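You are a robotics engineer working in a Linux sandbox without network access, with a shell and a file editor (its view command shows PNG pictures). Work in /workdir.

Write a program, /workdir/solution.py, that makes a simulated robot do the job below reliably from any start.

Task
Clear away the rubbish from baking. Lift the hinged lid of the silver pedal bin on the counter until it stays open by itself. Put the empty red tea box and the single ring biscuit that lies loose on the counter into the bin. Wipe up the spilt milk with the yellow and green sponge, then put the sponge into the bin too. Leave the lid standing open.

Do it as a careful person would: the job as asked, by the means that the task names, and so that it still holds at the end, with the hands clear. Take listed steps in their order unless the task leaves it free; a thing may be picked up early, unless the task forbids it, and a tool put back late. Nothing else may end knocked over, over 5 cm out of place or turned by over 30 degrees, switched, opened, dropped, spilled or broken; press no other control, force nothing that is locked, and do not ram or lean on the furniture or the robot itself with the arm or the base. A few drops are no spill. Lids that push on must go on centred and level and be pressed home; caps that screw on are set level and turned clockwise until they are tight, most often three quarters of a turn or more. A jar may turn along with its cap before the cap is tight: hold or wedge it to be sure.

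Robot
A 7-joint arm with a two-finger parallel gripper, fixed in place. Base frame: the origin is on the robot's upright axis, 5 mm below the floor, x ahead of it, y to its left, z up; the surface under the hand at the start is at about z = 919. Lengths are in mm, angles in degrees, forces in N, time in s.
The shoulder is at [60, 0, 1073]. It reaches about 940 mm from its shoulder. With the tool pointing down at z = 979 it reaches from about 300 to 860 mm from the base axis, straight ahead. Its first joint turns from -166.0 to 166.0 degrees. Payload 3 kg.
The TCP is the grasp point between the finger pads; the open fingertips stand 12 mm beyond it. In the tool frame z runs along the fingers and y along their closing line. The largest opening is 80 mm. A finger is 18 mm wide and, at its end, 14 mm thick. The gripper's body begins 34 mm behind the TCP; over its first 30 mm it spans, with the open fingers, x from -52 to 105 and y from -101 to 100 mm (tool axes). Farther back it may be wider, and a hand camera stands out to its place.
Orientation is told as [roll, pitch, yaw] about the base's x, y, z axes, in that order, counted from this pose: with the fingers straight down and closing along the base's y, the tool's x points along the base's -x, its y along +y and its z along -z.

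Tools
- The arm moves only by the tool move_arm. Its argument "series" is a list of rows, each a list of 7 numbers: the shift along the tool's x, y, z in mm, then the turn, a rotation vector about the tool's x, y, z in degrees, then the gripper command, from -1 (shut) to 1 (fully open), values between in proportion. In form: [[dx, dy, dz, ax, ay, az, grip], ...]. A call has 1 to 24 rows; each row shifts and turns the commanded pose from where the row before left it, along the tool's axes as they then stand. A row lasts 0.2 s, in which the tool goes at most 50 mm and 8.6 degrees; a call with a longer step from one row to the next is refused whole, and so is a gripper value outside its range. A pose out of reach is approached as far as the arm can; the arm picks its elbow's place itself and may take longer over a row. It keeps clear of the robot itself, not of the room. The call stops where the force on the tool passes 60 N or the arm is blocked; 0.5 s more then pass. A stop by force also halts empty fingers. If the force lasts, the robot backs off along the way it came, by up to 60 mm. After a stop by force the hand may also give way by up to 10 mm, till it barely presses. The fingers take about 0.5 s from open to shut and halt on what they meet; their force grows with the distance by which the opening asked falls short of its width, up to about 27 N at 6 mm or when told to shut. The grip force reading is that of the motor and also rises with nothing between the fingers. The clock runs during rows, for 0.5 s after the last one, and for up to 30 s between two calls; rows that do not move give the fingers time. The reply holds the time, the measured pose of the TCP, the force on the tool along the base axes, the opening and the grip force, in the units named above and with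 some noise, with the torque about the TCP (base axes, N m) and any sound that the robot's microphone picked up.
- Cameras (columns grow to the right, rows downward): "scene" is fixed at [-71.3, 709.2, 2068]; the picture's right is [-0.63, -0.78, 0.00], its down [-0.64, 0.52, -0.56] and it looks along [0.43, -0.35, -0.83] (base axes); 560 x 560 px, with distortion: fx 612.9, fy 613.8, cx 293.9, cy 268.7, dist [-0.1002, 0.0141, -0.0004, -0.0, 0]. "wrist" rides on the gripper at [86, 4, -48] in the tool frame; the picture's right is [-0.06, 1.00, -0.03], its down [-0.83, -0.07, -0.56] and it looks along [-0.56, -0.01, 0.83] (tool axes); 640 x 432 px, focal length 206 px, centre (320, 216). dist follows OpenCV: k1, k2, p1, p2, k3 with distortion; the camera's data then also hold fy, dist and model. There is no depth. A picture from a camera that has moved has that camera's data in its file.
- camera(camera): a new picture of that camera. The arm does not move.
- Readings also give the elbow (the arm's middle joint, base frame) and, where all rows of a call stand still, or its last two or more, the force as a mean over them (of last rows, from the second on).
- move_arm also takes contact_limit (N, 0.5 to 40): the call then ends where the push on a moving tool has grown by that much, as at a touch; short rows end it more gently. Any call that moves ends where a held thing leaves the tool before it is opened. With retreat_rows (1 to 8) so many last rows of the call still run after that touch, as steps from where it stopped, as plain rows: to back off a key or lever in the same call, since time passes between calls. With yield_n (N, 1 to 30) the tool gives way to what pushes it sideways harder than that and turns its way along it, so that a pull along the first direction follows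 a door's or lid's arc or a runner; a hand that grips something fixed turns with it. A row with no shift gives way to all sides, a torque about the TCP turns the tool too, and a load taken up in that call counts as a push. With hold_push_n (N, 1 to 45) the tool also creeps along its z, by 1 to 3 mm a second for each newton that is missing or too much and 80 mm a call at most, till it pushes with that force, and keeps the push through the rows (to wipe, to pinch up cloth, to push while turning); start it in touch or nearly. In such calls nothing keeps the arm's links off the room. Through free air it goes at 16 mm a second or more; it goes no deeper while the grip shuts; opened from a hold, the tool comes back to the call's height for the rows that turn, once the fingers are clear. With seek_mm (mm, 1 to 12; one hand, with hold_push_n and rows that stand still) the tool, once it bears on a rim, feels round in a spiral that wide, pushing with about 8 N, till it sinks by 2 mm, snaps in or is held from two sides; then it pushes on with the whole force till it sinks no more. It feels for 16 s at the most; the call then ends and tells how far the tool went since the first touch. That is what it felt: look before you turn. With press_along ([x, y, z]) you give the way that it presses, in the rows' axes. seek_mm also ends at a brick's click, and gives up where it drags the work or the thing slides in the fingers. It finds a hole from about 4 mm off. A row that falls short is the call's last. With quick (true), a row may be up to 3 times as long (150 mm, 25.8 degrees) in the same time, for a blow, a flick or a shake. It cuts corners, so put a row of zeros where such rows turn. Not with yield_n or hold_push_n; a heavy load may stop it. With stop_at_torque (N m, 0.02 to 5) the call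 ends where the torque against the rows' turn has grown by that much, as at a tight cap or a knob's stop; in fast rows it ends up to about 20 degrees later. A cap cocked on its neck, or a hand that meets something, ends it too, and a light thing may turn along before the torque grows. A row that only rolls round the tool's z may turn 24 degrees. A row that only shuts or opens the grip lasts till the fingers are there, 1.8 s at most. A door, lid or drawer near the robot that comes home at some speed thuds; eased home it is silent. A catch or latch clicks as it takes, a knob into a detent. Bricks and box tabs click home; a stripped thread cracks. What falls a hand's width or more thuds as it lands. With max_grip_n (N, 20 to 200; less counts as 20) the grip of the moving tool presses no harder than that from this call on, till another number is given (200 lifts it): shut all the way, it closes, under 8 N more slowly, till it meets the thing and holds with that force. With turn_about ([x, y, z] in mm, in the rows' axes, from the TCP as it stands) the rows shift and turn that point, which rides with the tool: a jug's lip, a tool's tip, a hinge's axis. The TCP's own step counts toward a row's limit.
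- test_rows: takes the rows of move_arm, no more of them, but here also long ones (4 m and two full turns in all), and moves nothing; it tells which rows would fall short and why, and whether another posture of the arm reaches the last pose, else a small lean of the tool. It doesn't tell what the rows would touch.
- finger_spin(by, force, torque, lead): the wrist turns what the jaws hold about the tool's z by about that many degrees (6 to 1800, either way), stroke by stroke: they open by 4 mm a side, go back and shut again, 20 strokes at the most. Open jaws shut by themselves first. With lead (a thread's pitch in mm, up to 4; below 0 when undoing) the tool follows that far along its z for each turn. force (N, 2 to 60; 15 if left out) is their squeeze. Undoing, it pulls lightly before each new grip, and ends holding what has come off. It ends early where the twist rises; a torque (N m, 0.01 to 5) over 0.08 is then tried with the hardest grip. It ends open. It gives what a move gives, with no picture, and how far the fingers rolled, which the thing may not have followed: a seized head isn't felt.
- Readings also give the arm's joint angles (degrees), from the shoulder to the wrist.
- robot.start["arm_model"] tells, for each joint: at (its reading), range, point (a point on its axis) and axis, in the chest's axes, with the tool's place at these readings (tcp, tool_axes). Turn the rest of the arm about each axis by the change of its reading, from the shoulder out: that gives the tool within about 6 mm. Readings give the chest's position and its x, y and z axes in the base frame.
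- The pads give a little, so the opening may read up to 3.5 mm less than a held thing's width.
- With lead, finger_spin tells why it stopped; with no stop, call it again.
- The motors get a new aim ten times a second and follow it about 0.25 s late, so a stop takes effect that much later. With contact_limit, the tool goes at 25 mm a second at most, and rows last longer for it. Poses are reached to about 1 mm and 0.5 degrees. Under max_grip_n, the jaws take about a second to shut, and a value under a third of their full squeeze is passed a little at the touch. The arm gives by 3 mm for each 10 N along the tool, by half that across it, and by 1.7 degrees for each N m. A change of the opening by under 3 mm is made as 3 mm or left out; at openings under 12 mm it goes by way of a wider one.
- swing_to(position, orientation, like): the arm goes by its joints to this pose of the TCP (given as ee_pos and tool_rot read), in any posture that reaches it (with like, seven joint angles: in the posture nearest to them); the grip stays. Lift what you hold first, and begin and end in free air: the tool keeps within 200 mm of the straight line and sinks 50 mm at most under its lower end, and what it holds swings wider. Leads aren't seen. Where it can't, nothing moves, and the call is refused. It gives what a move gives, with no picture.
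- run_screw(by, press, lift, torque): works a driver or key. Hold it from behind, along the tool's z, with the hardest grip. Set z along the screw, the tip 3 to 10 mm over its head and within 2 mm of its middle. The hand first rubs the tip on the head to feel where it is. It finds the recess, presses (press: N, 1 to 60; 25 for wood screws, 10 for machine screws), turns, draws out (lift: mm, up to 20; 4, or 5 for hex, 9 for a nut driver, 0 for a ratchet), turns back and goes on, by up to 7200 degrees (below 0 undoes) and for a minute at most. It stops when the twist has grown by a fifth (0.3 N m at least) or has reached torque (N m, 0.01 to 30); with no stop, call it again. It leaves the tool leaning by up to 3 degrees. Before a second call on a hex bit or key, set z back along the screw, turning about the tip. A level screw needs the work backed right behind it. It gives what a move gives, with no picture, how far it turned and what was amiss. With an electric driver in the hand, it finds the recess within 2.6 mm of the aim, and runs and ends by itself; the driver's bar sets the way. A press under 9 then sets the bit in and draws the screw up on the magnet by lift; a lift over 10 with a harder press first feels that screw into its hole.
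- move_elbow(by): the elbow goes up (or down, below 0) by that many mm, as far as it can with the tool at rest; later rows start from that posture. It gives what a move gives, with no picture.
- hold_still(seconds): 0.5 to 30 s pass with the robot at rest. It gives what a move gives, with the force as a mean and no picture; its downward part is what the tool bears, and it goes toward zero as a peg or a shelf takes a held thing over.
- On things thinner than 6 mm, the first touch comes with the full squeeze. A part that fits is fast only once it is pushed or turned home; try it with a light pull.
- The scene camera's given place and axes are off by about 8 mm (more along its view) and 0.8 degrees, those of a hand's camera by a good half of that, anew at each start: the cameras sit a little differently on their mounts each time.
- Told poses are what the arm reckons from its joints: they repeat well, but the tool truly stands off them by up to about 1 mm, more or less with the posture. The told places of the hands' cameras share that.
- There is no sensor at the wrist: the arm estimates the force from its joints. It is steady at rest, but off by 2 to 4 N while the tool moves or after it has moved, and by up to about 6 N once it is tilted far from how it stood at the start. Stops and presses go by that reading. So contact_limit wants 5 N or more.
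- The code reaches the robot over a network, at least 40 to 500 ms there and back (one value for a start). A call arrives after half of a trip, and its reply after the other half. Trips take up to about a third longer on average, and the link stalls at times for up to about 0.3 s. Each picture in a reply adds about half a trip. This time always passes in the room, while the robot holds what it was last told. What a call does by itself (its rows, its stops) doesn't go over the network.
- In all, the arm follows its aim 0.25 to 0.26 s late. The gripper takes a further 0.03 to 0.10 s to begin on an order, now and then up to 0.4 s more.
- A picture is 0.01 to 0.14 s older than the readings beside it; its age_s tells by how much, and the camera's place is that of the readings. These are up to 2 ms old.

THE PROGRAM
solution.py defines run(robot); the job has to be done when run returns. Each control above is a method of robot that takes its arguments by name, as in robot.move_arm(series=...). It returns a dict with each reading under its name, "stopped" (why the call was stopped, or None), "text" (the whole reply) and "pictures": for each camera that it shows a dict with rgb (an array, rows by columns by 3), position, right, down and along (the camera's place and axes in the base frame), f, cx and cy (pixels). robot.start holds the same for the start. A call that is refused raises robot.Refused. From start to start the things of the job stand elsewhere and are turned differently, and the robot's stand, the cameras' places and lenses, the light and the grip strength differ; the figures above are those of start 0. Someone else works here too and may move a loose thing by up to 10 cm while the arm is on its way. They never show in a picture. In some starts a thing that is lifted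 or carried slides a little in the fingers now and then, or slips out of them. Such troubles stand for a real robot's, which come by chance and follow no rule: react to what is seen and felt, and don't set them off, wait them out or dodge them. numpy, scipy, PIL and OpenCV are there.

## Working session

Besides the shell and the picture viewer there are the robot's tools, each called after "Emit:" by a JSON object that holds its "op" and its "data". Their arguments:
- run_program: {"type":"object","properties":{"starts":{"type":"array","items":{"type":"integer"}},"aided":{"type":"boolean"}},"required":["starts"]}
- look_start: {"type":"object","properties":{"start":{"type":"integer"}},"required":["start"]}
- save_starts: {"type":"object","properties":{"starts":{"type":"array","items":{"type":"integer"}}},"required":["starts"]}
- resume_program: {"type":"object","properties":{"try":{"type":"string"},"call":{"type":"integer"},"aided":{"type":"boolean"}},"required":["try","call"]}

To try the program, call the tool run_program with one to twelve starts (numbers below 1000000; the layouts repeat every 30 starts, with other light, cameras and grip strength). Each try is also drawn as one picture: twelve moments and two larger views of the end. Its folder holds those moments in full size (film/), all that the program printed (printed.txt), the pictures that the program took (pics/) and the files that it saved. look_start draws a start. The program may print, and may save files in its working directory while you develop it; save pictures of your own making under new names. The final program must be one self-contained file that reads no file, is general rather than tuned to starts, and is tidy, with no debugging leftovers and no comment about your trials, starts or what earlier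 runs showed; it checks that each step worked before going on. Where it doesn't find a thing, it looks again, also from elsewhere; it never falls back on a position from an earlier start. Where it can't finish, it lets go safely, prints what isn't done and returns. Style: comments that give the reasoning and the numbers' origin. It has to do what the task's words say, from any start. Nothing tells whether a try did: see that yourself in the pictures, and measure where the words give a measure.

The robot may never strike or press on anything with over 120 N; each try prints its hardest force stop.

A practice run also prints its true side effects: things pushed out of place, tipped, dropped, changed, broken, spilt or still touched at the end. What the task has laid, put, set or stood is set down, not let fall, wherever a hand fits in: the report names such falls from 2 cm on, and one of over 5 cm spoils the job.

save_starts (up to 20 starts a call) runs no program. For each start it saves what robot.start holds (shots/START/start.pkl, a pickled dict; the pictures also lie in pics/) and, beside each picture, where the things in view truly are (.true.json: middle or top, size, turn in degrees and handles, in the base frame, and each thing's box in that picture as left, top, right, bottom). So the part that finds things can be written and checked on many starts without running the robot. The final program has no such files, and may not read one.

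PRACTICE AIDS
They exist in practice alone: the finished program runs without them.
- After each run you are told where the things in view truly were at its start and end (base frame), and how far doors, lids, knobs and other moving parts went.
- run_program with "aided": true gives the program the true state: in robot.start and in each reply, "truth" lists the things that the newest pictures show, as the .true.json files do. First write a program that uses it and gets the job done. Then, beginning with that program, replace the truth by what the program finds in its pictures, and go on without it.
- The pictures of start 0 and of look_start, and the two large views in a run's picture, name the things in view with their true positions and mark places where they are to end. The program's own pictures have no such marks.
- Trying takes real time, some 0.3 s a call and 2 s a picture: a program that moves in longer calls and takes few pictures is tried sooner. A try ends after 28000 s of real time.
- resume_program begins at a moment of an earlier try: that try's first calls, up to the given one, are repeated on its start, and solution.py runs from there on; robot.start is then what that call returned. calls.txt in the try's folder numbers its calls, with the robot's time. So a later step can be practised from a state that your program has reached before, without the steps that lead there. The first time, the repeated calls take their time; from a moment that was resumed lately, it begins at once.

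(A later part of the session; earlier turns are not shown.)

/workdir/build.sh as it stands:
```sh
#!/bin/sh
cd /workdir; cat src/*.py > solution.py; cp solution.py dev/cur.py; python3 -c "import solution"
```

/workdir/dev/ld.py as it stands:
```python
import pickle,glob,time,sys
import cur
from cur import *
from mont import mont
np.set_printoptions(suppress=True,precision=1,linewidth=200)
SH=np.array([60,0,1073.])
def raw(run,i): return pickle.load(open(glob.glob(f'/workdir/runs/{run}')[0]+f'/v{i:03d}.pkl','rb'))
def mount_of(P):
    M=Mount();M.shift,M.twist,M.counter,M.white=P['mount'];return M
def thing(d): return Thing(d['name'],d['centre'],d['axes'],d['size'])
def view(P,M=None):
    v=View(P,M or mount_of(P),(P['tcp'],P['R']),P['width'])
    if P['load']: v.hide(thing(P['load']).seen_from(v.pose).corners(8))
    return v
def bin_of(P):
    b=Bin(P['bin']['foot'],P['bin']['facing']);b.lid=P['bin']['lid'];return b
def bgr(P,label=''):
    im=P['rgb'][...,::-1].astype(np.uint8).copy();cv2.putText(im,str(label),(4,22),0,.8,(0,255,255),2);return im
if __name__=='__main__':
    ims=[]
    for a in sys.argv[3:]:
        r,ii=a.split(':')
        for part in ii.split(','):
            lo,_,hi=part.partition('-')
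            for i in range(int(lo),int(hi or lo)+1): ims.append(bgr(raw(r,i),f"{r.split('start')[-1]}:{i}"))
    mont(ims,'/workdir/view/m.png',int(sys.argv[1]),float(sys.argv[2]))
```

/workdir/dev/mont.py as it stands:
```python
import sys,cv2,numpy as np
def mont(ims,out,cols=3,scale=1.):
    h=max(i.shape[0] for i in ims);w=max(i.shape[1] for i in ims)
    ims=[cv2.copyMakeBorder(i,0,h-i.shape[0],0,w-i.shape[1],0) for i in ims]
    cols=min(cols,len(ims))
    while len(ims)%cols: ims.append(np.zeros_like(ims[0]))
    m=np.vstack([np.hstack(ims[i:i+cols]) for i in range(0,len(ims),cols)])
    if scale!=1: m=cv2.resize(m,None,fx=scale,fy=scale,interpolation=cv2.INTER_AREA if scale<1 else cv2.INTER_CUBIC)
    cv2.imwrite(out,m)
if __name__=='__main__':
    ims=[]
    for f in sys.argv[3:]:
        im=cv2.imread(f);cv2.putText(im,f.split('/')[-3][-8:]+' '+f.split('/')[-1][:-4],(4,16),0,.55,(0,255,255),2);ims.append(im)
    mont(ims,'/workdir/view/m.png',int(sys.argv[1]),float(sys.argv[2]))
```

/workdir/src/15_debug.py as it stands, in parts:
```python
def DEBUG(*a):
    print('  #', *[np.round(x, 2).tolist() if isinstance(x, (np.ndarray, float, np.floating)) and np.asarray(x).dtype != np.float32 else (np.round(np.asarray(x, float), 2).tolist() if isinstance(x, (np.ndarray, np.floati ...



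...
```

Emit:
{"op": "run_program", "data": {"starts": [1,2,3,4,5,6,7,8,9,10,11,12], "aided": true}}

```text
start 1: the program crashed; ended at 167 s after 52 calls; force stops 0; side effects: larder tea box is still touched; sponge was laid on the spill, not wiped over it; picture: runs/023_start1/film.png
truly, at the start (base frame, mm): pedal bin lid middle [617.0, 13.0, 1276.0], turned to -0.0 degrees (shut 0.0, open 94.0); ring biscuit middle [334.0, -279.0, 920.0], turned 102.0 degrees; pedal bin middle [618.0, 13.0, 1085.0], turned -83.0 degrees; tea box middle [466.0, -435.0, 951.0], turned -171.0 degrees; sponge middle [561.0, -288.0, 929.0]; pedal middle [469.0, -5.0, 952.0], turned to -0.0 degrees (shut 0.0, open 6.0); glass mixing bowl middle [769.0, -329.0, 963.0], turned -141.0 degrees
truly, at the end (base frame, mm): pedal bin lid middle [756.0, 30.0, 1388.0], turned to 90.0 degrees (shut 0.0, open 94.0); ring biscuit middle [334.0, -279.0, 920.0], turned 102.0 degrees; pedal bin middle [618.0, 13.0, 1085.0], turned -83.0 degrees; tea box middle [363.0, -658.0, 990.0], turned -139.0 degrees; sponge middle [561.0, -288.0, 929.0]
truly, parts that move: pedal bin lid turns from 0 (shut) to 94 (open) degrees: -0 at the start, -0 to 90 on the way, 90 at the end; pedal turns from 0 (shut) to 6 (open) degrees: -0 at the start, -0 to -0 on the way, -0 at the end; spice drawer slides from 0 (shut) to 380 (open) mm: 0 at the start, 0 to 0 on the way, 0 at the end
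 # ERR bin [-0.75, 0.95, -1.25] -0.59
  # mouth 27.67 137.0
  # lid 92.0 0.46 [0.09, 0.14, 0.22, 0.27, 0.27, 0.43, 0.42]
done: open the lid
  # time 128.9 67.44
  # view 13 134.0 [-43.2, 7.7, -4.6, 87.7, 0.8, 87.7, -1.0]
  # tea box [463.57, -435.03, 9.5, 141.67, 71.33, 72.5] 0.67 0.29 [0.67, 0.32, 0.5, 0.3]
  # ERR tea box [-2.43, -0.03, -3.0] [-8.33, 0.33, -2.5] 2 0
  # plan -572.74 [30.0, 60.0] [347.92, -661.82, 1035.42]
  # view 14 138.3 [-37.1, 34.8, 4.4, 74.4, -22.4, 94.0, -39.3]
  # tea box [468.57, -434.03, 9.5, 149.0, 73.33, 74.67] 0.72 0.25 [0.72, 0.0, 0.0, 0.0]
  # ERR tea box [2.57, 0.97, -1.91] [-1.0, 2.33, -0.33] 2 0
  # plan -570.87 [30.0, 60.0] [370.29, -651.32, 1042.75]
  # view 15 144.1 [-65.1, -0.3, 4.0, 129.4, 39.5, 47.3, -97.2]
  # tea box [467.75, -434.88, 10.5, 146.33, 71.33, 76.17] 0.71 0.2 [0.71, 0.35, 0.27, 0.0]
  # ERR tea box [1.75, 0.12, -1.16] [-3.67, 0.33, 1.17] 2 0
  # plan -574.81 [30.0, 60.0] [370.71, -650.65, 1040.09]
  # gripped tea box 69.5 16.1 71.33
  # view 16 156.2 [-63.9, 0.2, 2.6, 128.4, 39.1, 48.4, -97.4] load off [1.0, -0.5, -0.9] 1 69.5 16.5
Traceback (most recent call last):
  File "solution.py", line 1726, in run
    trouble = job.attempt(step)
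  File "solution.py", line 1708, in attempt
    return step()
  File "solution.py", line 1720, in <lambda>
    ("put the tea box into the bin", lambda: job.throw_away(BOX)),
                                             ~~~~~~~~~~~~~~^^^^^
  File "solution.py", line 1641, in throw_away
    if self.pilot.load is not None or self.take(name):
                                      ~~~~~~~~~^^^^^^
  File "solution.py", line 1552, in take
    self.set_down(down)
    ~~~~~~~~~~~~~^^^^^^
  File "solution.py", line 1538, in set_down
    self.arm.follow([raised(down, -8)], step=1.5, contact_limit=5)
    ~~~~~~~~~~~~~~~^^^^^^^^^^^^^^^^^^^^^^^^^^^^^^^^^^^^^^^^^^^^^^^
  File "solution.py", line 299, in follow
    self._send(rows[first:first + 24], **options)
    ~~~~~~~~~~^^^^^^^^^^^^^^^^^^^^^^^^^^^^^^^^^^^
  File "solution.py", line 289, in _send
    DEBUG_REPLY(self.reply)
    ~~~~~~~~~~~^^^^^^^^^^^^
  File "solution.py", line 103, in DEBUG_REPLY
    LOG('  !', reply['time'], reply['ee_pos'], reply['gripper_width'], extra)
    ^^^
NameError: name 'LOG' is not defined

start 2: the simulator could not run this start; take another

start 3: the simulator could not run this start; take another

start 4: the program crashed; ended at 243 s after 90 calls; force stops 0; side effects: ring biscuit is still touched; sponge was laid on the spill, not wiped over it; picture: runs/023_start4/film.png
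truly, at the start (base frame, mm): pedal bin lid middle [432.0, 483.0, 1279.0], turned to -0.0 degrees (shut 0.0, open 94.0); ring biscuit middle [668.0, 246.0, 923.0], turned -39.0 degrees; pedal bin middle [433.0, 484.0, 1089.0], turned -36.0 degrees; tea box middle [776.0, -3.0, 956.0], turned -145.0 degrees; sponge middle [708.0, 91.0, 932.0]
truly, at the end (base frame, mm): pedal bin lid middle [514.0, 597.0, 1391.0], turned to 90.0 degrees (shut 0.0, open 94.0); ring biscuit middle [88.0, 541.0, 923.0], turned 51.0 degrees; pedal bin middle [433.0, 484.0, 1089.0], turned -36.0 degrees; sponge middle [708.0, 91.0, 932.0]; kitchen scale middle [258.0, 766.0, 925.0], turned -90.0 degrees; pedal middle [345.0, 362.0, 955.0], turned to -0.0 degrees (shut 0.0, open 6.0); flour ramekin middle [459.0, 730.0, 939.0], turned -47.0 degrees
truly, parts that move: pedal bin lid turns from 0 (shut) to 94 (open) degrees: -0 at the start, -0 to 90 on the way, 90 at the end; pedal turns from 0 (shut) to 6 (open) degrees: -0 at the start, -0 to -0 on the way, -0 at the end; spice drawer slides from 0 (shut) to 380 (open) mm: 0 at the start, 0 to 0 on the way, 0 at the end
30.2, 66.6, -7.9, 99.0, 4.5] load off [1.1, 0.4, 0.4] 90 64.2 15.6
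  # view 21 195.6 [25.7, 11.5, 29.1, 99.0, -5.8, 71.4, 3.9] load off [0.4, -0.4, 1.0] 90 64.2 15.7
  # view 22 199.0 [26.1, 10.9, 29.3, 89.3, -5.4, 81.4, 3.6]
  # view 23 201.9 [29.2, 15.8, 29.8, 67.1, -8.0, 98.6, 4.5]
  # tea box [439.89, 493.09, -125.74, 144.67, 60.0, 81.33] 0.62 0.17 [0.29, 0.43, 0.28, 0.62]
  # ERR tea box [-1.11, -0.91, 2.63] [6.67, -5.0, 2.33] 0 90
done: put the tea box into the bin
  # time 205.5 38.47
  # view 24 210.3 [10.4, 24.0, 16.5, 65.2, -6.5, 94.9, 3.9]
  # ring [670.1, 245.1, 24.75] [1.37, 0.23, 0.2, 0.23]
  # ERR biscuit [2.1, -0.9, 0.71] [-11.5, -11.5, -1.17] 2 0
  # plan -560.1 [24.0, 24.0] [92.06, 540.63, 932.42]
  # view 25 214.3 [-7.2, 16.1, 24.6, 114.3, 21.7, 40.4, -75.0]
  # ring [666.6, 243.1, 25.25] [1.34, 0.34, 0.22, 0.27]
  # ERR biscuit [-1.4, -2.9, 0.88] [-10.5, -10.5, -0.83] 2 0
  # plan -582.18 [24.0, 24.0] [92.06, 539.57, 932.42]
  # gripped biscuit 48.1 16.9 50.5
  # view 26 224.6 [-7.6, 15.2, 24.8, 115.4, 22.2, 40.0, -74.9] load off [-2.0, -1.0, 2.2] 1 48.1 16.3
Traceback (most recent call last):
  File "solution.py", line 1726, in run
    trouble = job.attempt(step)
  File "solution.py", line 1708, in attempt
    return step()
  File "solution.py", line 1721, in <lambda>
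    ("put the biscuit into the bin", lambda: job.throw_away(BISCUIT)),
                                             ~~~~~~~~~~~~~~^^^^^^^^^
  File "solution.py", line 1641, in throw_away
    if self.pilot.load is not None or self.take(name):
                                      ~~~~~~~~~^^^^^^
  File "solution.py", line 1552, in take
    self.set_down(down)
    ~~~~~~~~~~~~~^^^^^^
  File "solution.py", line 1538, in set_down
    self.arm.follow([raised(down, -8)], step=1.5, contact_limit=5)
    ~~~~~~~~~~~~~~~^^^^^^^^^^^^^^^^^^^^^^^^^^^^^^^^^^^^^^^^^^^^^^^
  File "solution.py", line 299, in follow
    self._send(rows[first:first + 24], **options)
    ~~~~~~~~~~^^^^^^^^^^^^^^^^^^^^^^^^^^^^^^^^^^^
  File "solution.py", line 289, in _send
    DEBUG_REPLY(self.reply)
    ~~~~~~~~~~~^^^^^^^^^^^^
  File "solution.py", line 103, in DEBUG_REPLY
    LOG('  !', reply['time'], reply['ee_pos'], reply['gripper_width'], extra)
    ^^^
NameError: name 'LOG' is not defined

start 5: the simulator could not run this start; take another

start 6: the program crashed; ended at 153 s after 49 calls; force stops 0; side effects: larder tea box is still touched; sponge was laid on the spill, not wiped over it; picture: runs/023_start6/film.png
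truly, at the start (base frame, mm): pedal bin lid middle [597.0, 2.0, 1286.0], turned to -0.0 degrees (shut 0.0, open 94.0); ring biscuit middle [581.0, -371.0, 929.0], turned 164.0 degrees; pedal bin middle [598.0, 2.0, 1095.0], turned -87.0 degrees; tea box middle [596.0, -675.0, 960.0], turned 163.0 degrees; sponge middle [401.0, -429.0, 939.0]; pedal middle [449.0, -7.0, 961.0], turned to -0.0 degrees (shut 0.0, open 6.0)
truly, at the end (base frame, mm): pedal bin lid middle [739.0, 11.0, 1397.0], turned to 90.7 degrees (shut 0.0, open 94.0); ring biscuit middle [581.0, -371.0, 929.0], turned 164.0 degrees; pedal bin middle [598.0, 2.0, 1095.0], turned -87.0 degrees; tea box middle [419.0, -601.0, 994.0], turned 107.0 degrees; sponge middle [401.0, -429.0, 939.0]
truly, parts that move: pedal bin lid turns from 0 (shut) to 94 (open) degrees: -0 at the start, -0 to 90.7 on the way, 90.7 at the end; pedal turns from 0 (shut) to 6 (open) degrees: -0 at the start, -0 to -0 on the way, -0 at the end; kitchen scale tare button slides from 0 (shut) to 2 (open) mm: -0 at the start, -0 to -0 on the way, -0 at the end
1.5] 0.35 0.35
  # ERR bin [0.52, -0.5, 0.8] 0.16
  # mouth 179.0 149.33
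  # lid way 90 4.4
  # view 12 122.9 [-9.8, -34.5, 4.4, 96.7, 4.4, 97.5, -3.8]
  # mouth 29.0 138.67
  # lid 91.0 0.49 [0.11, 0.15, 0.23, 0.32, 0.38, 0.48, 0.37]
  # bin [598.52, 1.5] 0.59 0.38
  # ERR bin [0.52, -0.5, 0.8] 0.16
  # mouth 29.0 138.67
  # lid 91.0 0.49 [0.11, 0.15, 0.23, 0.32, 0.38, 0.48, 0.37]
done: open the lid
  # time 122.9 31.68
  # view 13 128.6 [-37.9, 26.8, -19.3, 70.5, 10.2, 63.2, -5.2]
  # tea box [598.69, -675.64, 163.0, 146.33, 60.0, 72.67] 0.7 0.28 [0.7, 0.53, 0.47, 0.27]
  # ERR tea box [2.69, -0.64, -0.86] [4.33, -7.0, -1.33] 2 0
  # plan -575.61 [30.0, 60.0] [428.92, -591.59, 1051.14]
  # view 14 132.4 [-54.8, 35.1, -4.1, 80.6, 31.1, 44.7, -59.4]
  # tea box [599.19, -674.14, 163.5, 143.33, 61.33, 75.0] 0.77 0.22 [0.77, 0.35, 0.29, 0.0]
  # ERR tea box [3.19, 0.86, 0.3] [1.33, -5.67, 1.0] 2 0
  # plan -579.72 [30.0, 60.0] [429.69, -590.71, 1048.14]
  # gripped tea box 65.5 18.7 61.33
  # view 15 141.2 [-55.1, 35.4, -3.9, 79.7, 30.6, 45.8, -59.6] load off [2.7, -1.1, -1.4] 0 65.5 19.1
Traceback (most recent call last):
  File "solution.py", line 1726, in run
    trouble = job.attempt(step)
  File "solution.py", line 1708, in attempt
    return step()
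  File "solution.py", line 1720, in <lambda>
    ("put the tea box into the bin", lambda: job.throw_away(BOX)),
                                             ~~~~~~~~~~~~~~^^^^^
  File "solution.py", line 1641, in throw_away
    if self.pilot.load is not None or self.take(name):
                                      ~~~~~~~~~^^^^^^
  File "solution.py", line 1552, in take
    self.set_down(down)
    ~~~~~~~~~~~~~^^^^^^
  File "solution.py", line 1538, in set_down
    self.arm.follow([raised(down, -8)], step=1.5, contact_limit=5)
    ~~~~~~~~~~~~~~~^^^^^^^^^^^^^^^^^^^^^^^^^^^^^^^^^^^^^^^^^^^^^^^
  File "solution.py", line 299, in follow
    self._send(rows[first:first + 24], **options)
    ~~~~~~~~~~^^^^^^^^^^^^^^^^^^^^^^^^^^^^^^^^^^^
  File "solution.py", line 289, in _send
    DEBUG_REPLY(self.reply)
    ~~~~~~~~~~~^^^^^^^^^^^^
  File "solution.py", line 103, in DEBUG_REPLY
    LOG('  !', reply['time'], reply['ee_pos'], reply['gripper_width'], extra)
    ^^^
NameError: name 'LOG' is not defined

start 7: the simulator could not run this start; take another

start 8: the program crashed; ended at 167 s after 48 calls; force stops 0; side effects: larder tea box is still touched; sponge was laid on the spill, not wiped over it; picture: runs/023_start8/film.png
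truly, at the start (base frame, mm): pedal bin lid middle [273.0, 652.0, 1282.0], turned to -0.0 degrees (shut 0.0, open 94.0); ring biscuit middle [426.0, 206.0, 926.0], turned -169.0 degrees; pedal bin middle [274.0, 653.0, 1092.0], turned -36.0 degrees; tea box middle [671.0, 135.0, 957.0], turned -126.0 degrees; sponge middle [194.0, 298.0, 935.0]
truly, at the end (base frame, mm): pedal bin lid middle [357.0, 766.0, 1394.0], turned to 90.2 degrees (shut 0.0, open 94.0); ring biscuit middle [426.0, 206.0, 926.0], turned -169.0 degrees; pedal bin middle [274.0, 653.0, 1092.0], turned -36.0 degrees; tea box middle [599.0, -61.0, 996.0], turned 0.0 degrees; sponge middle [194.0, 298.0, 935.0]
truly, parts that move: pedal bin lid turns from 0 (shut) to 94 (open) degrees: -0 at the start, -0 to 90.2 on the way, 90.2 at the end; pedal turns from 0 (shut) to 6 (open) degrees: -0 at the start, -0 to -0 on the way, -0 at the end; spice drawer slides from 0 (shut) to 380 (open) mm: 0 at the start, 0 to 0 on the way, 0 at the end
.39 0.38
  # ERR bin [0.0, -0.12, -0.48] -0.65
  # mouth 113.0 107.67
  # lid way 90 4.4
  # view 12 135.9 [61.2, -10.8, 10.2, 76.7, 2.5, 94.2, -1.3]
  # mouth 20.67 99.67
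  # lid 89.0 0.41 [0.07, 0.11, 0.15, 0.2, 0.27, 0.41, 0.21]
  # bin [273.75, 651.88] 0.56 0.31
  # ERR bin [-0.25, -1.12, -0.48] -0.65
  # mouth 20.33 99.67
  # lid 89.0 0.42 [0.07, 0.11, 0.14, 0.19, 0.27, 0.41, 0.22]
done: open the lid
  # time 135.9 68.71
  # view 13 142.4 [30.4, 15.3, -21.4, 77.4, 5.7, 91.3, -2.8]
  # tea box [668.2, 135.52, 53.5, 149.67, 66.17, 77.67] 0.67 0.32 [0.67, 0.31, 0.49, 0.46]
  # ERR tea box [-2.8, 0.52, 0.35] [-1.33, -4.83, 1.67] 2 0
  # plan -573.1 [30.0, 60.0] [608.82, -48.08, 1050.18]
  # view 14 148.1 [22.0, -2.7, -19.4, 132.8, 38.8, 36.6, -80.4]
  # tea box [673.26, 133.67, 52.5, 146.67, 64.17, 78.67] 0.72 0.22 [0.72, 0.35, 0.32, 0.0]
  # ERR tea box [2.26, -1.33, 0.85] [-4.33, -6.83, 2.67] 2 0
  # plan -576.56 [30.0, 60.0] [602.0, -44.8, 1047.18]
  # gripped tea box 70.2 16.2 64.17
  # view 15 157.7 [21.3, -2.6, -18.5, 132.4, 38.4, 36.1, -78.3] load off [0.1, 1.3, 0.5] 0 70.2 16.3
Traceback (most recent call last):
  File "solution.py", line 1726, in run
    trouble = job.attempt(step)
  File "solution.py", line 1708, in attempt
    return step()
  File "solution.py", line 1720, in <lambda>
    ("put the tea box into the bin", lambda: job.throw_away(BOX)),
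                                             ~~~~~~~~~~~~~~^^^^^
  File "solution.py", line 1641, in throw_away
    if self.pilot.load is not None or self.take(name):
                                      ~~~~~~~~~^^^^^^
  File "solution.py", line 1552, in take
    self.set_down(down)
    ~~~~~~~~~~~~~^^^^^^
  File "solution.py", line 1538, in set_down
    self.arm.follow([raised(down, -8)], step=1.5, contact_limit=5)
    ~~~~~~~~~~~~~~~^^^^^^^^^^^^^^^^^^^^^^^^^^^^^^^^^^^^^^^^^^^^^^^
  File "solution.py", line 299, in follow
    self._send(rows[first:first + 24], **options)
    ~~~~~~~~~~^^^^^^^^^^^^^^^^^^^^^^^^^^^^^^^^^^^
  File "solution.py", line 289, in _send
    DEBUG_REPLY(self.reply)
    ~~~~~~~~~~~^^^^^^^^^^^^
  File "solution.py", line 103, in DEBUG_REPLY
    LOG('  !', reply['time'], reply['ee_pos'], reply['gripper_width'], extra)
    ^^^
NameError: name 'LOG' is not defined

start 9: the program crashed; ended at 187 s after 50 calls; force stops 0; side effects: larder tea box is still touched; sponge was laid on the spill, not wiped over it; picture: runs/023_start9/film.png
truly, at the start (base frame, mm): pedal bin lid middle [413.0, 518.0, 1276.0], turned to -0.0 degrees (shut 0.0, open 94.0); ring biscuit middle [607.0, 305.0, 919.0], turned -68.0 degrees; pedal bin middle [413.0, 519.0, 1085.0], turned -25.0 degrees; tea box middle [697.0, 88.0, 953.0], turned -41.0 degrees; sponge middle [418.0, 166.0, 929.0]
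truly, at the end (base frame, mm): pedal bin lid middle [473.0, 646.0, 1388.0], turned to 90.6 degrees (shut 0.0, open 94.0); ring biscuit middle [607.0, 305.0, 919.0], turned -68.0 degrees; pedal bin middle [413.0, 519.0, 1085.0], turned -25.0 degrees; tea box middle [96.0, 505.0, 988.0], turned 142.0 degrees; sponge middle [418.0, 166.0, 929.0]; kitchen scale tare button middle [202.0, 692.0, 932.0], slid to -0.0 (shut 0.0, open 2.0); pedal middle [349.0, 384.0, 952.0], turned to -0.0 degrees (shut 0.0, open 6.0); kitchen scale middle [206.0, 794.0, 922.0], turned -35.0 degrees; flour ramekin middle [363.0, 711.0, 936.0], turned -9.0 degrees; baking tool drawer middle [-23.0, 723.0, 756.0], slid to 0.0 (shut 0.0, open 380.0)
truly, parts that move: pedal bin lid turns from 0 (shut) to 94 (open) degrees: -0 at the start, -0 to 90.6 on the way, 90.6 at the end; pedal turns from 0 (shut) to 6 (open) degrees: -0 at the start, -0 to -0 on the way, -0 at the end; spice drawer slides from 0 (shut) to 380 (open) mm: 0 at the start, 0 to 0 on the way, 0 at the end; baking tool drawer slides from 0 (shut) to 380 (open) mm: 0 at the start, 0 to 0 on the way, 0 at the end; kitchen scale tare button slides from 0 (shut) to 2 (open) mm: -0 at the start, -0 to -0 on the way, -0 at the end
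3] 0.35 0.3
  # ERR bin [0.15, -0.17, -0.26] -0.26
  # mouth 151.33 132.0
  # lid way 90 4.4
  # view 12 138.5 [22.8, -23.5, 21.2, 87.9, 11.9, 94.1, -7.9]
  # mouth 16.67 131.0
  # lid 90.0 0.47 [0.1, 0.12, 0.22, 0.2, 0.3, 0.47, 0.33]
  # bin [413.15, 519.45] 0.58 0.26
  # ERR bin [0.15, 0.45, -0.26] -0.23
  # mouth 17.0 131.0
  # lid 90.0 0.47 [0.09, 0.11, 0.24, 0.21, 0.32, 0.47, 0.31]
done: open the lid
  # time 138.5 66.93
  # view 13 143.5 [2.8, 20.6, 7.5, 69.9, -2.5, 92.7, 2.1]
  # tea box [693.45, 91.79, 140.5, 146.33, 68.0, 80.83] 0.65 0.28 [0.65, 0.39, 0.41, 0.27]
  # ERR tea box [-3.55, 3.79, 0.15] [-1.67, -2.0, -0.17] 2 0
  # plan -567.66 [15.0, 75.0] [77.23, 520.64, 1041.07]
  # view 14 151.4 [-15.0, 38.6, 24.1, 68.3, -4.2, 86.6, -134.4]
  # tea box [693.45, 87.79, 140.5, 148.67, 66.83, 80.33] 0.59 0.22 [0.59, 0.35, 0.26, 0.3]
  # ERR tea box [-3.55, -0.21, -0.1] [0.67, -3.17, -0.67] 2 0
  # plan -570.75 [15.0, 75.0] [77.43, 520.48, 1043.4]
  # gripped tea box 68.6 16.3 66.83
  # view 15 162.2 [-15.3, 38.8, 24.0, 68.1, -4.4, 86.6, -134.7] load off [6.5, -0.6, 5.8] 8 68.2 17.6
Traceback (most recent call last):
  File "solution.py", line 1726, in run
    trouble = job.attempt(step)
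  File "solution.py", line 1708, in attempt
    return step()
  File "solution.py", line 1720, in <lambda>
    ("put the tea box into the bin", lambda: job.throw_away(BOX)),
                                             ~~~~~~~~~~~~~~^^^^^
  File "solution.py", line 1641, in throw_away
    if self.pilot.load is not None or self.take(name):
                                      ~~~~~~~~~^^^^^^
  File "solution.py", line 1552, in take
    self.set_down(down)
    ~~~~~~~~~~~~~^^^^^^
  File "solution.py", line 1538, in set_down
    self.arm.follow([raised(down, -8)], step=1.5, contact_limit=5)
    ~~~~~~~~~~~~~~~^^^^^^^^^^^^^^^^^^^^^^^^^^^^^^^^^^^^^^^^^^^^^^^
  File "solution.py", line 299, in follow
    self._send(rows[first:first + 24], **options)
    ~~~~~~~~~~^^^^^^^^^^^^^^^^^^^^^^^^^^^^^^^^^^^
  File "solution.py", line 289, in _send
    DEBUG_REPLY(self.reply)
    ~~~~~~~~~~~^^^^^^^^^^^^
  File "solution.py", line 103, in DEBUG_REPLY
    LOG('  !', reply['time'], reply['ee_pos'], reply['gripper_width'], extra)
    ^^^
NameError: name 'LOG' is not defined

start 10: the simulator could not run this start; take another

start 11: the program crashed; ended at 153 s after 50 calls; force stops 0; side effects: sponge was laid on the spill, not wiped over it; picture: runs/023_start11/film.png
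truly, at the start (base frame, mm): pedal bin lid middle [375.0, 509.0, 1284.0], turned to -0.0 degrees (shut 0.0, open 94.0); ring biscuit middle [291.0, 298.0, 927.0], turned -10.0 degrees; pedal bin middle [375.0, 510.0, 1093.0], turned -35.0 degrees; tea box middle [706.0, -11.0, 960.0], turned -20.0 degrees; sponge middle [566.0, 274.0, 937.0]
truly, at the end (base frame, mm): pedal bin lid middle [454.0, 625.0, 1396.0], turned to 90.1 degrees (shut 0.0, open 94.0); pedal bin middle [375.0, 510.0, 1093.0], turned -35.0 degrees; tea box middle [705.0, -17.0, 960.0], turned 7.0 degrees; sponge middle [566.0, 274.0, 937.0]
truly, parts that move: pedal bin lid turns from 0 (shut) to 94 (open) degrees: -0 at the start, -0 to 90.1 on the way, 90.1 at the end; pedal turns from 0 (shut) to 6 (open) degrees: -0 at the start, -0 to -0 on the way, -0 at the end; spice drawer slides from 0 (shut) to 380 (open) mm: 0 at the start, 0 to 0 on the way, 0 at the end; kitchen scale tare button slides from 0 (shut) to 2 (open) mm: -0 at the start, -0 to -0 on the way, -0 at the end; napkin drawer slides from 0 (shut) to 380 (open) mm: 0 at the start, 0 to 0 on the way, 0 at the end
 -1.8]
  # tea box [706.74, -13.97, 161.5, 142.67, 64.67, 79.17] 0.58 0.23 [0.58, 0.29, 0.4, 0.4]
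  # ERR tea box [0.74, -2.97, 1.57] [1.67, -2.33, 0.17] 2 0
  # plan -570.73 [15.0, 75.0] [693.11, 134.83, 1046.65]
  # view 14 135.1 [0.3, 50.2, -9.9, 43.8, 10.7, 101.2, 12.1]
  # tea box [697.66, -73.52, 161.0, 142.0, 60.83, 77.5] 0.43 0.16 [0.43, 0.36, 0.35, 0.32]
  # ERR tea box [-2.34, 5.48, 0.74] [1.0, -6.17, -1.5] 2 0
  # plan -569.23 [15.0, 75.0] [692.81, 135.62, 1045.99]
  # view 15 138.3 [-3.4, 48.3, -10.8, 47.2, 10.1, 99.9, 7.7]
  # tea box [695.66, -71.52, 161.5, 140.67, 63.83, 78.0] 0.51 0.12 [0.51, 0.0, 0.0, 0.0]
  # ERR tea box [-4.34, 7.48, 0.99] [-0.33, -3.17, -1.0] 2 0
  # plan -569.99 [15.0, 75.0] [692.99, 135.4, 1044.65]
  # gripped tea box 65.8 16.5 63.83
  # view 16 149.4 [-2.0, 47.7, -12.9, 48.5, 11.2, 99.3, 6.9] load off [-7.4, -1.3, -0.7] 0 65.8 16.6
Traceback (most recent call last):
  File "solution.py", line 1726, in run
    trouble = job.attempt(step)
  File "solution.py", line 1708, in attempt
    return step()
  File "solution.py", line 1720, in <lambda>
    ("put the tea box into the bin", lambda: job.throw_away(BOX)),
                                             ~~~~~~~~~~~~~~^^^^^
  File "solution.py", line 1641, in throw_away
    if self.pilot.load is not None or self.take(name):
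                                      ~~~~~~~~~^^^^^^
  File "solution.py", line 1552, in take
    self.set_down(down)
    ~~~~~~~~~~~~~^^^^^^
  File "solution.py", line 1536, in set_down
    self.pilot.travel(raised(down, 35))
    ~~~~~~~~~~~~~~~~~^^^^^^^^^^^^^^^^^^
  File "solution.py", line 1160, in travel
    self.arm.move(best[1:-1] + [goal], step=48)
    ~~~~~~~~~~~~~^^^^^^^^^^^^^^^^^^^^^^^^^^^^^^
  File "solution.py", line 307, in move
    if not self.follow(goals, step, **options):
           ~~~~~~~~~~~^^^^^^^^^^^^^^^^^^^^^^^^
  File "solution.py", line 299, in follow
    self._send(rows[first:first + 24], **options)
    ~~~~~~~~~~^^^^^^^^^^^^^^^^^^^^^^^^^^^^^^^^^^^
  File "solution.py", line 289, in _send
    DEBUG_REPLY(self.reply)
    ~~~~~~~~~~~^^^^^^^^^^^^
  File "solution.py", line 103, in DEBUG_REPLY
    LOG('  !', reply['time'], reply['ee_pos'], reply['gripper_width'], extra)
    ^^^
NameError: name 'LOG' is not defined

start 12: the simulator could not run this start; take another
```

```bash
cd /workdir && python3 - <<'E'
s=open('src/15_debug.py').read()
a="def DEBUG(*a):\n    print('  #',"
assert a in s
s=s.replace(a,"\nimport builtins\ndef LOG(*a):\n    if __name__ == 'cur':\n        builtins.print(*a)\n    else:\n        with open('log.txt', 'a') as f:\n            builtins.print(*a, file=f)\n\n\ndef print(*a):\n    LOG(*a)\n    if __name__ != 'cur' and not a[0].startswith('done'):\n        builtins.print(*a)\n\n\ndef DEBUG(*a):\n    LOG('  #',")
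open('src/15_debug.py','w').write(s)
E
cat > dev/names.py <<'E'
import ast,builtins,sys,symtable
src=open('/workdir/solution.py').read()
top=symtable.symtable(src,'s','exec');G={s.get_name() for s in top.get_symbols() if s.is_assigned() or s.is_imported() or s.is_namespace()}
used=set()
def walk(t):
    for s in t.get_symbols():
        if s.is_global() and s.is_referenced():
            used.add(s.get_name())
            if s.get_name() not in G and not hasattr(builtins,s.get_name()): print('UNDEFINED',s.get_name(),'in',t.get_name())
    for c in t.get_children(): walk(c)
walk(top)
print('unused:',sorted(G-used-{'run'})) if G-used-{'run'} else 0
T=ast.parse(src)
defs={n.name for c in T.body if isinstance(c,ast.ClassDef) for n in c.body if isinstance(n,ast.FunctionDef)}
stores={n.attr for n in ast.walk(T) if isinstance(n,ast.Attribute) and isinstance(n.ctx,ast.Store)}
loads={n.attr for n in ast.walk(T) if isinstance(n,ast.Attribute) and isinstance(n.ctx,ast.Load)}
u=sorted((defs|stores)-loads-{'__init__'});print('unused attrs:',u) if u else 0
for n in ast.walk(T):
    if isinstance(n,ast.Attribute) and n.attr not in defs|stores:
        b=n.value; nm=b.id if isinstance(b,ast.Name) else b.attr if isinstance(b,ast.Attribute) else ''
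        if nm in('self','pilot','arm','room','job','bin_','bin','mount','view','thing','load','body','looks'): print('NO ATTR',nm,n.attr,n.lineno)
E
cat > dev/ed.py <<'E'
import glob
def rep(a,b,n=1):
    hits=[(f,open(f).read()) for f in glob.glob('/workdir/src/*.py')];c=sum(s.count(a) for f,s in hits)
    assert c==n,(c,a)
    for f,s in hits:
        if a in s: open(f,'w').write(s.replace(a,b))
def between(a,z,b):
    hits=[(f,open(f).read()) for f in glob.glob('/workdir/src/*.py')];assert sum(s.count(a) for f,s in hits)==1,a
    for f,s in hits:
        if a in s:
            i=s.index(a);j=s.index(z,i+len(a)) if z else len(s);open(f,'w').write(s[:i]+b+s[j:])
E
echo "python3 dev/names.py" >> build.sh; ./build.sh; df -h /workdir | tail -1; free -g; du -sh runs
```

```text
/dev/vda        252G  2.3G   79G   3% /
               total        used        free      shared  buff/cache   available
Mem:               3           0           3           0           0           3
Swap:              0           0           0
773M	runs
```

Emit:
{"op": "run_program", "data": {"starts": [1,2,3,4,5,6], "aided": true}}

```text
start 1: the program ran to its end; ended at 205 s after 74 calls; force stops 0; side effects: sponge was laid on the spill, not wiped over it; picture: runs/024_start1/film.png
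truly, at the start (base frame, mm): pedal bin lid middle [617.0, 13.0, 1276.0], turned to -0.0 degrees (shut 0.0, open 94.0); ring biscuit middle [334.0, -279.0, 920.0], turned 102.0 degrees; pedal bin middle [618.0, 13.0, 1085.0], turned -83.0 degrees; tea box middle [466.0, -435.0, 951.0], turned -171.0 degrees; sponge middle [561.0, -288.0, 929.0]; pedal middle [469.0, -5.0, 952.0], turned to -0.0 degrees (shut 0.0, open 6.0); glass mixing bowl middle [769.0, -329.0, 963.0], turned -141.0 degrees
truly, at the end (base frame, mm): pedal bin lid middle [757.0, 30.0, 1388.0], turned to 90.3 degrees (shut 0.0, open 94.0); ring biscuit middle [334.0, -279.0, 920.0], turned 102.0 degrees; pedal bin middle [618.0, 13.0, 1085.0], turned -83.0 degrees; tea box middle [346.0, -642.0, 985.0], turned 66.0 degrees; sponge middle [561.0, -288.0, 929.0]
truly, parts that move: pedal bin lid turns from 0 (shut) to 94 (open) degrees: -0 at the start, -0 to 90.3 on the way, 90.3 at the end; pedal turns from 0 (shut) to 6 (open) degrees: -0 at the start, -0 to -0 on the way, -0 at the end; spice drawer slides from 0 (shut) to 380 (open) mm: 0 at the start, 0 to 0 on the way, 0 at the end
  trouble: it is no longer seen
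  trouble: the fingers did not close round it
  trouble: the arm did not get there (out of reach)
  trouble: the arm did not get there (out of reach)
NOT DONE: put the tea box into the bin: the arm did not get there (out of reach)

start 2: the program ran to its end; ended at 377 s after 155 calls; force stops 0; side effects: none; picture: runs/024_start2/film.png
truly, at the start (base frame, mm): pedal bin lid middle [455.0, 486.0, 1280.0], turned to -0.0 degrees (shut 0.0, open 94.0); ring biscuit middle [542.0, 308.0, 924.0], turned 132.0 degrees; pedal bin middle [455.0, 487.0, 1089.0], turned -52.0 degrees; tea box middle [682.0, 161.0, 958.0], turned 65.0 degrees; sponge middle [436.0, 84.0, 933.0]
truly, at the end (base frame, mm): pedal bin lid middle [566.0, 573.0, 1392.0], turned to 90.5 degrees (shut 0.0, open 94.0); pedal bin middle [455.0, 487.0, 1089.0], turned -52.0 degrees
truly, parts that move: pedal bin lid turns from 0 (shut) to 94 (open) degrees: -0 at the start, -0 to 90.5 on the way, 90.5 at the end; pedal turns from 0 (shut) to 6 (open) degrees: -0 at the start, -0 to -0 on the way, -0 at the end; spice drawer slides from 0 (shut) to 380 (open) mm: 0 at the start, 0 to 0 on the way, 0 at the end; kitchen scale tare button slides from 0 (shut) to 2 (open) mm: -0 at the start, -0 to -0 on the way, -0 at the end

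start 3: the program ran to its end; ended at 336 s after 138 calls; force stops 0; side effects: none; picture: runs/024_start3/film.png
truly, at the start (base frame, mm): pedal bin lid middle [335.0, 581.0, 1276.0], turned to -0.0 degrees (shut 0.0, open 94.0); ring biscuit middle [480.0, 306.0, 920.0], turned 139.0 degrees; pedal bin middle [336.0, 582.0, 1085.0], turned -58.0 degrees; tea box middle [584.0, 97.0, 955.0], turned 169.0 degrees; sponge middle [295.0, 151.0, 929.0]
truly, at the end (base frame, mm): pedal bin lid middle [454.0, 656.0, 1388.0], turned to 90.3 degrees (shut 0.0, open 94.0); pedal bin middle [336.0, 582.0, 1085.0], turned -58.0 degrees; tea box middle [328.0, 597.0, 1009.0], turned -80.0 degrees; sponge middle [331.0, 579.0, 1111.0]
truly, parts that move: pedal bin lid turns from 0 (shut) to 94 (open) degrees: -0 at the start, -0 to 90.3 on the way, 90.3 at the end; pedal turns from 0 (shut) to 6 (open) degrees: -0 at the start, -0 to -0 on the way, -0 at the end; spice drawer slides from 0 (shut) to 380 (open) mm: 0 at the start, 0 to 0 on the way, 0 at the end; kitchen scale tare button slides from 0 (shut) to 2 (open) mm: -0 at the start, -0 to -0 on the way, -0 at the end; dial turns from 0 (shut) to 355 (open) degrees: -0 at the start, -0 to -0 on the way, -0 at the end

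start 4: the program ran to its end; ended at 383 s after 159 calls; force stops 0; side effects: none; picture: runs/024_start4/film.png
truly, at the start (base frame, mm): pedal bin lid middle [432.0, 483.0, 1279.0], turned to -0.0 degrees (shut 0.0, open 94.0); ring biscuit middle [668.0, 246.0, 923.0], turned -39.0 degrees; pedal bin middle [433.0, 484.0, 1089.0], turned -36.0 degrees; tea box middle [776.0, -3.0, 956.0], turned -145.0 degrees; sponge middle [708.0, 91.0, 932.0]
truly, at the end (base frame, mm): pedal bin lid middle [514.0, 597.0, 1391.0], turned to 89.7 degrees (shut 0.0, open 94.0); pedal bin middle [433.0, 484.0, 1089.0], turned -36.0 degrees; sponge middle [441.0, 472.0, 1108.0]
truly, parts that move: pedal bin lid turns from 0 (shut) to 94 (open) degrees: -0 at the start, -0 to 89.7 on the way, 89.7 at the end; pedal turns from 0 (shut) to 6 (open) degrees: -0 at the start, -0 to -0 on the way, -0 at the end; spice drawer slides from 0 (shut) to 380 (open) mm: 0 at the start, 0 to 0 on the way, 0 at the end; kitchen scale tare button slides from 0 (shut) to 2 (open) mm: -0 at the start, -0 to -0 on the way, -0 at the end

start 5: the program ran to its end; ended at 212 s after 84 calls; force stops 0; side effects: sponge was laid on the spill, not wiped over it; picture: runs/024_start5/film.png
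truly, at the start (base frame, mm): pedal bin lid middle [478.0, 478.0, 1279.0], turned to -0.0 degrees (shut 0.0, open 94.0); ring biscuit middle [642.0, 223.0, 922.0], turned 49.0 degrees; pedal bin middle [478.0, 479.0, 1088.0], turned -46.0 degrees; tea box middle [765.0, -115.0, 953.0], turned 39.0 degrees; sponge middle [644.0, 86.0, 932.0]
truly, at the end (base frame, mm): pedal bin lid middle [578.0, 575.0, 1391.0], turned to 89.5 degrees (shut 0.0, open 94.0); ring biscuit middle [642.0, 223.0, 922.0], turned 49.0 degrees; pedal bin middle [478.0, 479.0, 1088.0], turned -46.0 degrees; tea box middle [234.0, 598.0, 951.0], turned -121.0 degrees; sponge middle [644.0, 86.0, 932.0]; kitchen scale tare button middle [318.0, 681.0, 935.0], slid to -0.0 (shut 0.0, open 2.0); kitchen scale middle [293.0, 780.0, 925.0], turned -18.0 degrees; flour ramekin middle [502.0, 673.0, 939.0], turned -8.0 degrees; dial middle [524.0, 810.0, 964.0], turned to 0.0 degrees (shut 0.0, open 355.0); kitchen timer middle [524.0, 810.0, 933.0], turned -28.0 degrees; pedal middle [370.0, 375.0, 955.0], turned to -0.0 degrees (shut 0.0, open 6.0); cake tin middle [26.0, 989.0, 953.0], turned -45.0 degrees
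truly, parts that move: pedal bin lid turns from 0 (shut) to 94 (open) degrees: -0 at the start, -0 to 89.5 on the way, 89.5 at the end; pedal turns from 0 (shut) to 6 (open) degrees: -0 at the start, -0 to -0 on the way, -0 at the end; kitchen scale tare button slides from 0 (shut) to 2 (open) mm: -0 at the start, -0 to -0 on the way, -0 at the end; spice drawer slides from 0 (shut) to 380 (open) mm: 0 at the start, 0 to 0 on the way, 0 at the end; dial turns from 0 (shut) to 355 (open) degrees: 0 at the start, 0 to 0 on the way, 0 at the end
  trouble: it slipped out of the fingers
  trouble: as it lies, it is too wide for the jaws
  trouble: as it lies, it is too wide for the jaws
  trouble: the fingers did not close round it
NOT DONE: put the tea box into the bin: the fingers did not close round it

start 6: the program ran to its end; ended at 359 s after 146 calls; force stops 0; side effects: none; picture: runs/024_start6/film.png
truly, at the start (base frame, mm): pedal bin lid middle [597.0, 2.0, 1286.0], turned to -0.0 degrees (shut 0.0, open 94.0); ring biscuit middle [581.0, -371.0, 929.0], turned 164.0 degrees; pedal bin middle [598.0, 2.0, 1095.0], turned -87.0 degrees; tea box middle [596.0, -675.0, 960.0], turned 163.0 degrees; sponge middle [401.0, -429.0, 939.0]; pedal middle [449.0, -7.0, 961.0], turned to -0.0 degrees (shut 0.0, open 6.0)
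truly, at the end (base frame, mm): pedal bin lid middle [738.0, 10.0, 1397.0], turned to 90.2 degrees (shut 0.0, open 94.0); pedal bin middle [598.0, 2.0, 1095.0], turned -87.0 degrees; sponge middle [613.0, -4.0, 1117.0]
truly, parts that move: pedal bin lid turns from 0 (shut) to 94 (open) degrees: -0 at the start, -0 to 90.2 on the way, 90.2 at the end; pedal turns from 0 (shut) to 6 (open) degrees: -0 at the start, -0 to -0 on the way, -0 at the end; kitchen scale tare button slides from 0 (shut) to 2 (open) mm: -0 at the start, -0 to -0 on the way, -0 at the end
```

```bash
cd /workdir && rm -rf runs/023_*; for s in 1 5; do sed -n '/done: open the lid/,$p' runs/024_start$s/log.txt | cut -c1-190; done; cd dev; python3 ld.py 5 0.5 024_start1:15-20 024_start5:14-22
```

```text
done: open the lid
  # time 128.6 31.85
  # view 13 133.2 [-43.6, 7.5, -3.9, 87.6, 0.3, 87.7, -0.6]
  # tea box [466.8, -437.17, 8.5, 149.33, 65.67, 77.5] 0.65 0.26 [0.65, 0.31, 0.5, 0.42]
  # ERR tea box [0.8, -2.17, -0.52] [-0.67, -5.33, 2.5] 2 0
  # plan -573.14 [30.0, 60.0] [345.41, -661.98, 1043.06]
  # view 14 137.2 [-36.7, 36.6, 4.2, 70.6, -21.9, 96.0, -39.2]
  # tea box [470.8, -437.67, 8.0, 147.0, 69.67, 79.33] 0.28 0.22 [0.28, 0.0, 0.0, 0.0]
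  # ERR tea box none; true [416.0, -422.0, 951.0]
  trouble: it is no longer seen
  # view 15 141.6 [-44.7, 7.8, -2.9, 87.4, 0.4, 87.6, -0.6]
  # tea box [417.84, -422.29, 9.0, 149.67, 67.33, 78.67] 0.69 0.28 [0.69, 0.24, 0.41, 0.41]
  # ERR tea box [1.84, -0.29, 0.06] [-0.33, -3.67, 3.67] 2 0
  # plan -575.64 [45.0, 45.0] [344.86, -662.2, 1043.39]
  # view 16 145.8 [-34.0, 37.9, 4.1, 72.6, -30.1, 105.8, -37.8]
  # tea box [413.84, -418.29, 11.0, 145.33, 67.0, 78.33] 0.56 0.23 [0.56, 0.0, 0.0, 0.0]
  # ERR tea box [-2.16, 3.71, -0.11] [-4.67, -4.0, 3.33] 2 0
  # plan -577.38 [45.0, 45.0] [345.11, -662.69, 1039.06]
  ! 150.7 [479.0, -405.9, 976.9] 80.1 ['stopped in row 14: the force on the tool changed by as much as was asked; the commanded pose now lies on the r']
  trouble: the fingers did not close round it
  # view 17 157.3 [-45.3, -1.2, -4.7, 98.8, -0.2, 85.7, 0.1]
  # tea box [416.58, -420.72, 8.0, 149.33, 68.5, 77.83] 0.65 0.27 [0.65, 0.41, 0.51, 0.4]
  # ERR tea box [0.58, 1.28, -0.36] [-0.67, -2.5, 2.83] 2 0
  # plan -574.54 [45.0, 45.0] [345.23, -661.88, 1043.06]
  # view 18 162.1 [-33.7, 38.2, 3.5, 72.1, -29.6, 105.9, -37.3]
  # tea box [413.58, -420.22, 11.0, 145.0, 70.17, 78.83] 0.55 0.22 [0.55, 0.0, 0.0, 0.0]
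  # ERR tea box [-2.42, 1.78, 0.14] [-5.0, -0.83, 3.83] 2 0
  # plan -577.32 [45.0, 45.0] [344.87, -662.74, 1038.73]
  # gripped tea box 69.4 16.3 70.17
  # view 19 171.2 [-33.1, 35.1, 3.1, 77.3, -30.2, 103.0, -38.4] load off [-1.1, -0.9, 0.4] 0 69.4 16.5
  ! 180.7 [344.1, -663.0, 1042.3] 69.4 ['stopped in row 8: the force on the tool changed by as much as was asked; the commanded pose now lies on the ro']
  # down [-0.77, -0.26, 3.57]
  # view 20 187.8 [-61.6, 13.2, -5.1, 84.4, 1.4, 73.3, -0.9]
  # tea box [359.92, -662.04, 10.0, 142.67, 66.33, 78.33] 0.79 0.32 [0.4, 0.69, 0.45, 0.79]
  # ERR tea box [0.92, -1.04, -4.94] [-7.33, -4.67, 3.33] 0 90
  # view 21 191.9 [-66.6, 35.9, 3.1, 58.9, -1.9, 85.2, -74.2]
  # tea box [423.48, -665.43, 102.5, 150.33, 67.17, 78.33] 0.6 0.47 [0.6, 0.41, 0.36, 0.6]
  # ERR tea box [64.48, -4.43, -37.11] [0.33, -3.83, 3.33] 2 90
  # plan -567.93 [30.0, 60.0] [555.19, -633.08, 1044.06]
  trouble: the arm did not get there (out of reach)
  trouble: the arm did not get there (out of reach)
NOT DONE: put the tea box into the bin: the arm did not get there (out of reach)
  # time 204.6 37.38
done: open the lid
  # time 115.2 33.48
  # view 13 120.5 [2.5, 13.0, -13.4, 84.2, 3.2, 74.4, -1.4]
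  # tea box [757.63, -112.93, 36.5, 147.0, 63.5, 73.5] 0.57 0.3 [0.57, 0.27, 0.51, 0.29]
  # ERR tea box [-7.37, 2.07, -0.06] [-2.0, -6.5, 0.5] 2 0
  # plan -571.59 [30.0, 60.0] [142.32, 550.25, 1045.19]
  # view 14 124.7 [-12.8, 12.6, -6.7, 113.6, 39.5, 42.7, -82.7]
  # tea box [765.72, -115.32, 39.0, 145.0, 63.5, 75.67] 0.81 0.19 [0.81, 0.34, 0.26, 0.0]
  # ERR tea box [0.72, -0.32, 1.03] [-4.0, -6.5, 2.67] 2 0
  # plan -574.6 [30.0, 60.0] [136.99, 544.96, 1043.19]
  # gripped tea box 69.0 15.8 63.5
  # view 15 133.9 [-11.4, 14.9, -9.0, 109.8, 39.6, 46.0, -84.2] load off [0.4, 0.6, 1.2] 0 69.0 16.1
  ! 153.8 [136.8, 544.4, 1045.5] 69.0 ['stopped in row 8: the force on the tool changed by as much as was asked; the commanded pose now lies on the ro']
  # down [-0.19, -0.56, 2.31]
  # view 16 161.2 [57.1, -0.5, 23.8, 97.6, 0.1, 85.8, 0.5]
  # tea box [147.67, 539.51, 337.0, 145.67, 64.5, 77.83] 0.75 0.27 [0.59, 0.47, 0.47, 0.75]
  # ERR tea box [-2.33, 1.51, -1.97] [-3.33, -5.5, 4.83] 0 90
  # view 17 165.3 [56.2, -3.0, 22.9, 113.1, 1.1, 69.7, -78.4]
  # tea box [146.67, 539.51, -22.0, 147.0, 66.33, 78.17] 0.7 0.4 [0.55, 0.36, 0.44, 0.7]
  # ERR tea box [-3.33, 1.51, -1.31] [-2.0, -3.67, 5.17] 0 90
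  # gripped tea box 69.2 15.7 66.33
  # view 18 174.4 [55.5, -3.3, 23.6, 113.0, 1.6, 69.9, -79.3] load off [3.6, 0.1, -0.9] 90 69.2 16.2
  # release [-1.97, 1.2, 199.0, 55.0, 0.0, 0.0] landing [0.0, 0.0, 24.0] -99.09
  # way in 5.51 23.29 7.78 [30.0, 30.0, 0.0, 0.0]
  ! 177.9 [143.3, 460.8, 1332.0] 51.8 ['heard: thud', 'stopped in row 9: the held thing left the tool; the commanded pose is now the measured one']
  trouble: it slipped out of the fingers
  # view 19 180.6 [49.7, -13.0, 27.7, 109.9, 5.7, 84.6, -4.4]
  # tea box [232.08, 601.2, 240.0, 146.33, 63.0, 75.83] 0.77 0.31 [0.38, 0.77, 0.52, 0.49]
  # ERR tea box [-1.92, 3.2, -3.31] [-2.67, -7.0, 2.83] 1 90
  # plan -570.23 [15.0, 75.0] [22.4, 600.0, 1044.53]
  # view 20 183.9 [45.6, -2.4, 30.9, 132.5, -4.8, 35.1, 20.3]
  # tea box [233.88, 604.71, 239.5, 150.33, 64.83, 78.17] 0.77 0.28 [0.4, 0.77, 0.36, 0.38]
  # ERR tea box [-0.12, 6.71, -2.39] [1.33, -5.17, 5.17] 1 90
  trouble: as it lies, it is too wide for the jaws
  # view 21 190.4 [48.7, 18.3, 32.5, 75.7, -9.7, 91.6, 6.1]
  # tea box [229.36, 599.34, 240.0, 147.33, 63.5, 75.0] 0.85 0.51 [0.27, 0.85, 0.75, 0.3]
  # ERR tea box [-4.64, 1.34, -3.06] [-1.67, -6.5, 2.0] 1 90
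  # plan -569.86 [15.0, 75.0] [22.15, 600.0, 1045.53]
  # view 22 195.2 [45.1, -3.1, 31.6, 133.0, -4.2, 35.5, 20.2]
  # tea box [232.86, 603.34, -120.5, 145.67, 66.83, 77.83] 0.78 0.28 [0.35, 0.78, 0.36, 0.39]
  # ERR tea box [-1.14, 5.34, -1.39] [-3.33, -3.17, 4.83] 1 90
  trouble: as it lies, it is too wide for the jaws
  # view 23 200.9 [47.9, 18.0, 33.1, 76.3, -9.2, 91.2, 5.9]
  # tea box [229.26, 599.67, 236.0, 145.33, 66.17, 75.5] 0.8 0.54 [0.22, 0.8, 0.69, 0.33]
  # ERR tea box [-4.74, 1.67, -1.72] [-3.67, -3.83, 2.5] 1 90
  # plan -571.48 [15.0, 75.0] [38.06, 603.98, 1043.53]
  # view 24 205.3 [57.3, 42.3, 22.7, 62.5, -10.0, 91.9, 21.3]
  # tea box [230.61, 602.03, 238.5, 149.33, 63.5, 74.83] 0.83 0.48 [0.31, 0.83, 0.77, 0.34]
  # ERR tea box [-3.39, 4.03, -3.06] [0.33, -6.5, 1.83] 1 90
  # plan -572.42 [15.0, 75.0] [36.71, 603.7, 1047.53]
  ! 209.3 [267.1, 660.1, 1000.4] 79.8 ['stopped in row 8: the force on the tool changed by as much as was asked; the commanded pose now lies on the ro']
  trouble: the fingers did not close round it
NOT DONE: put the tea box into the bin: the fingers did not close round it
  # time 212.2 42.58
```

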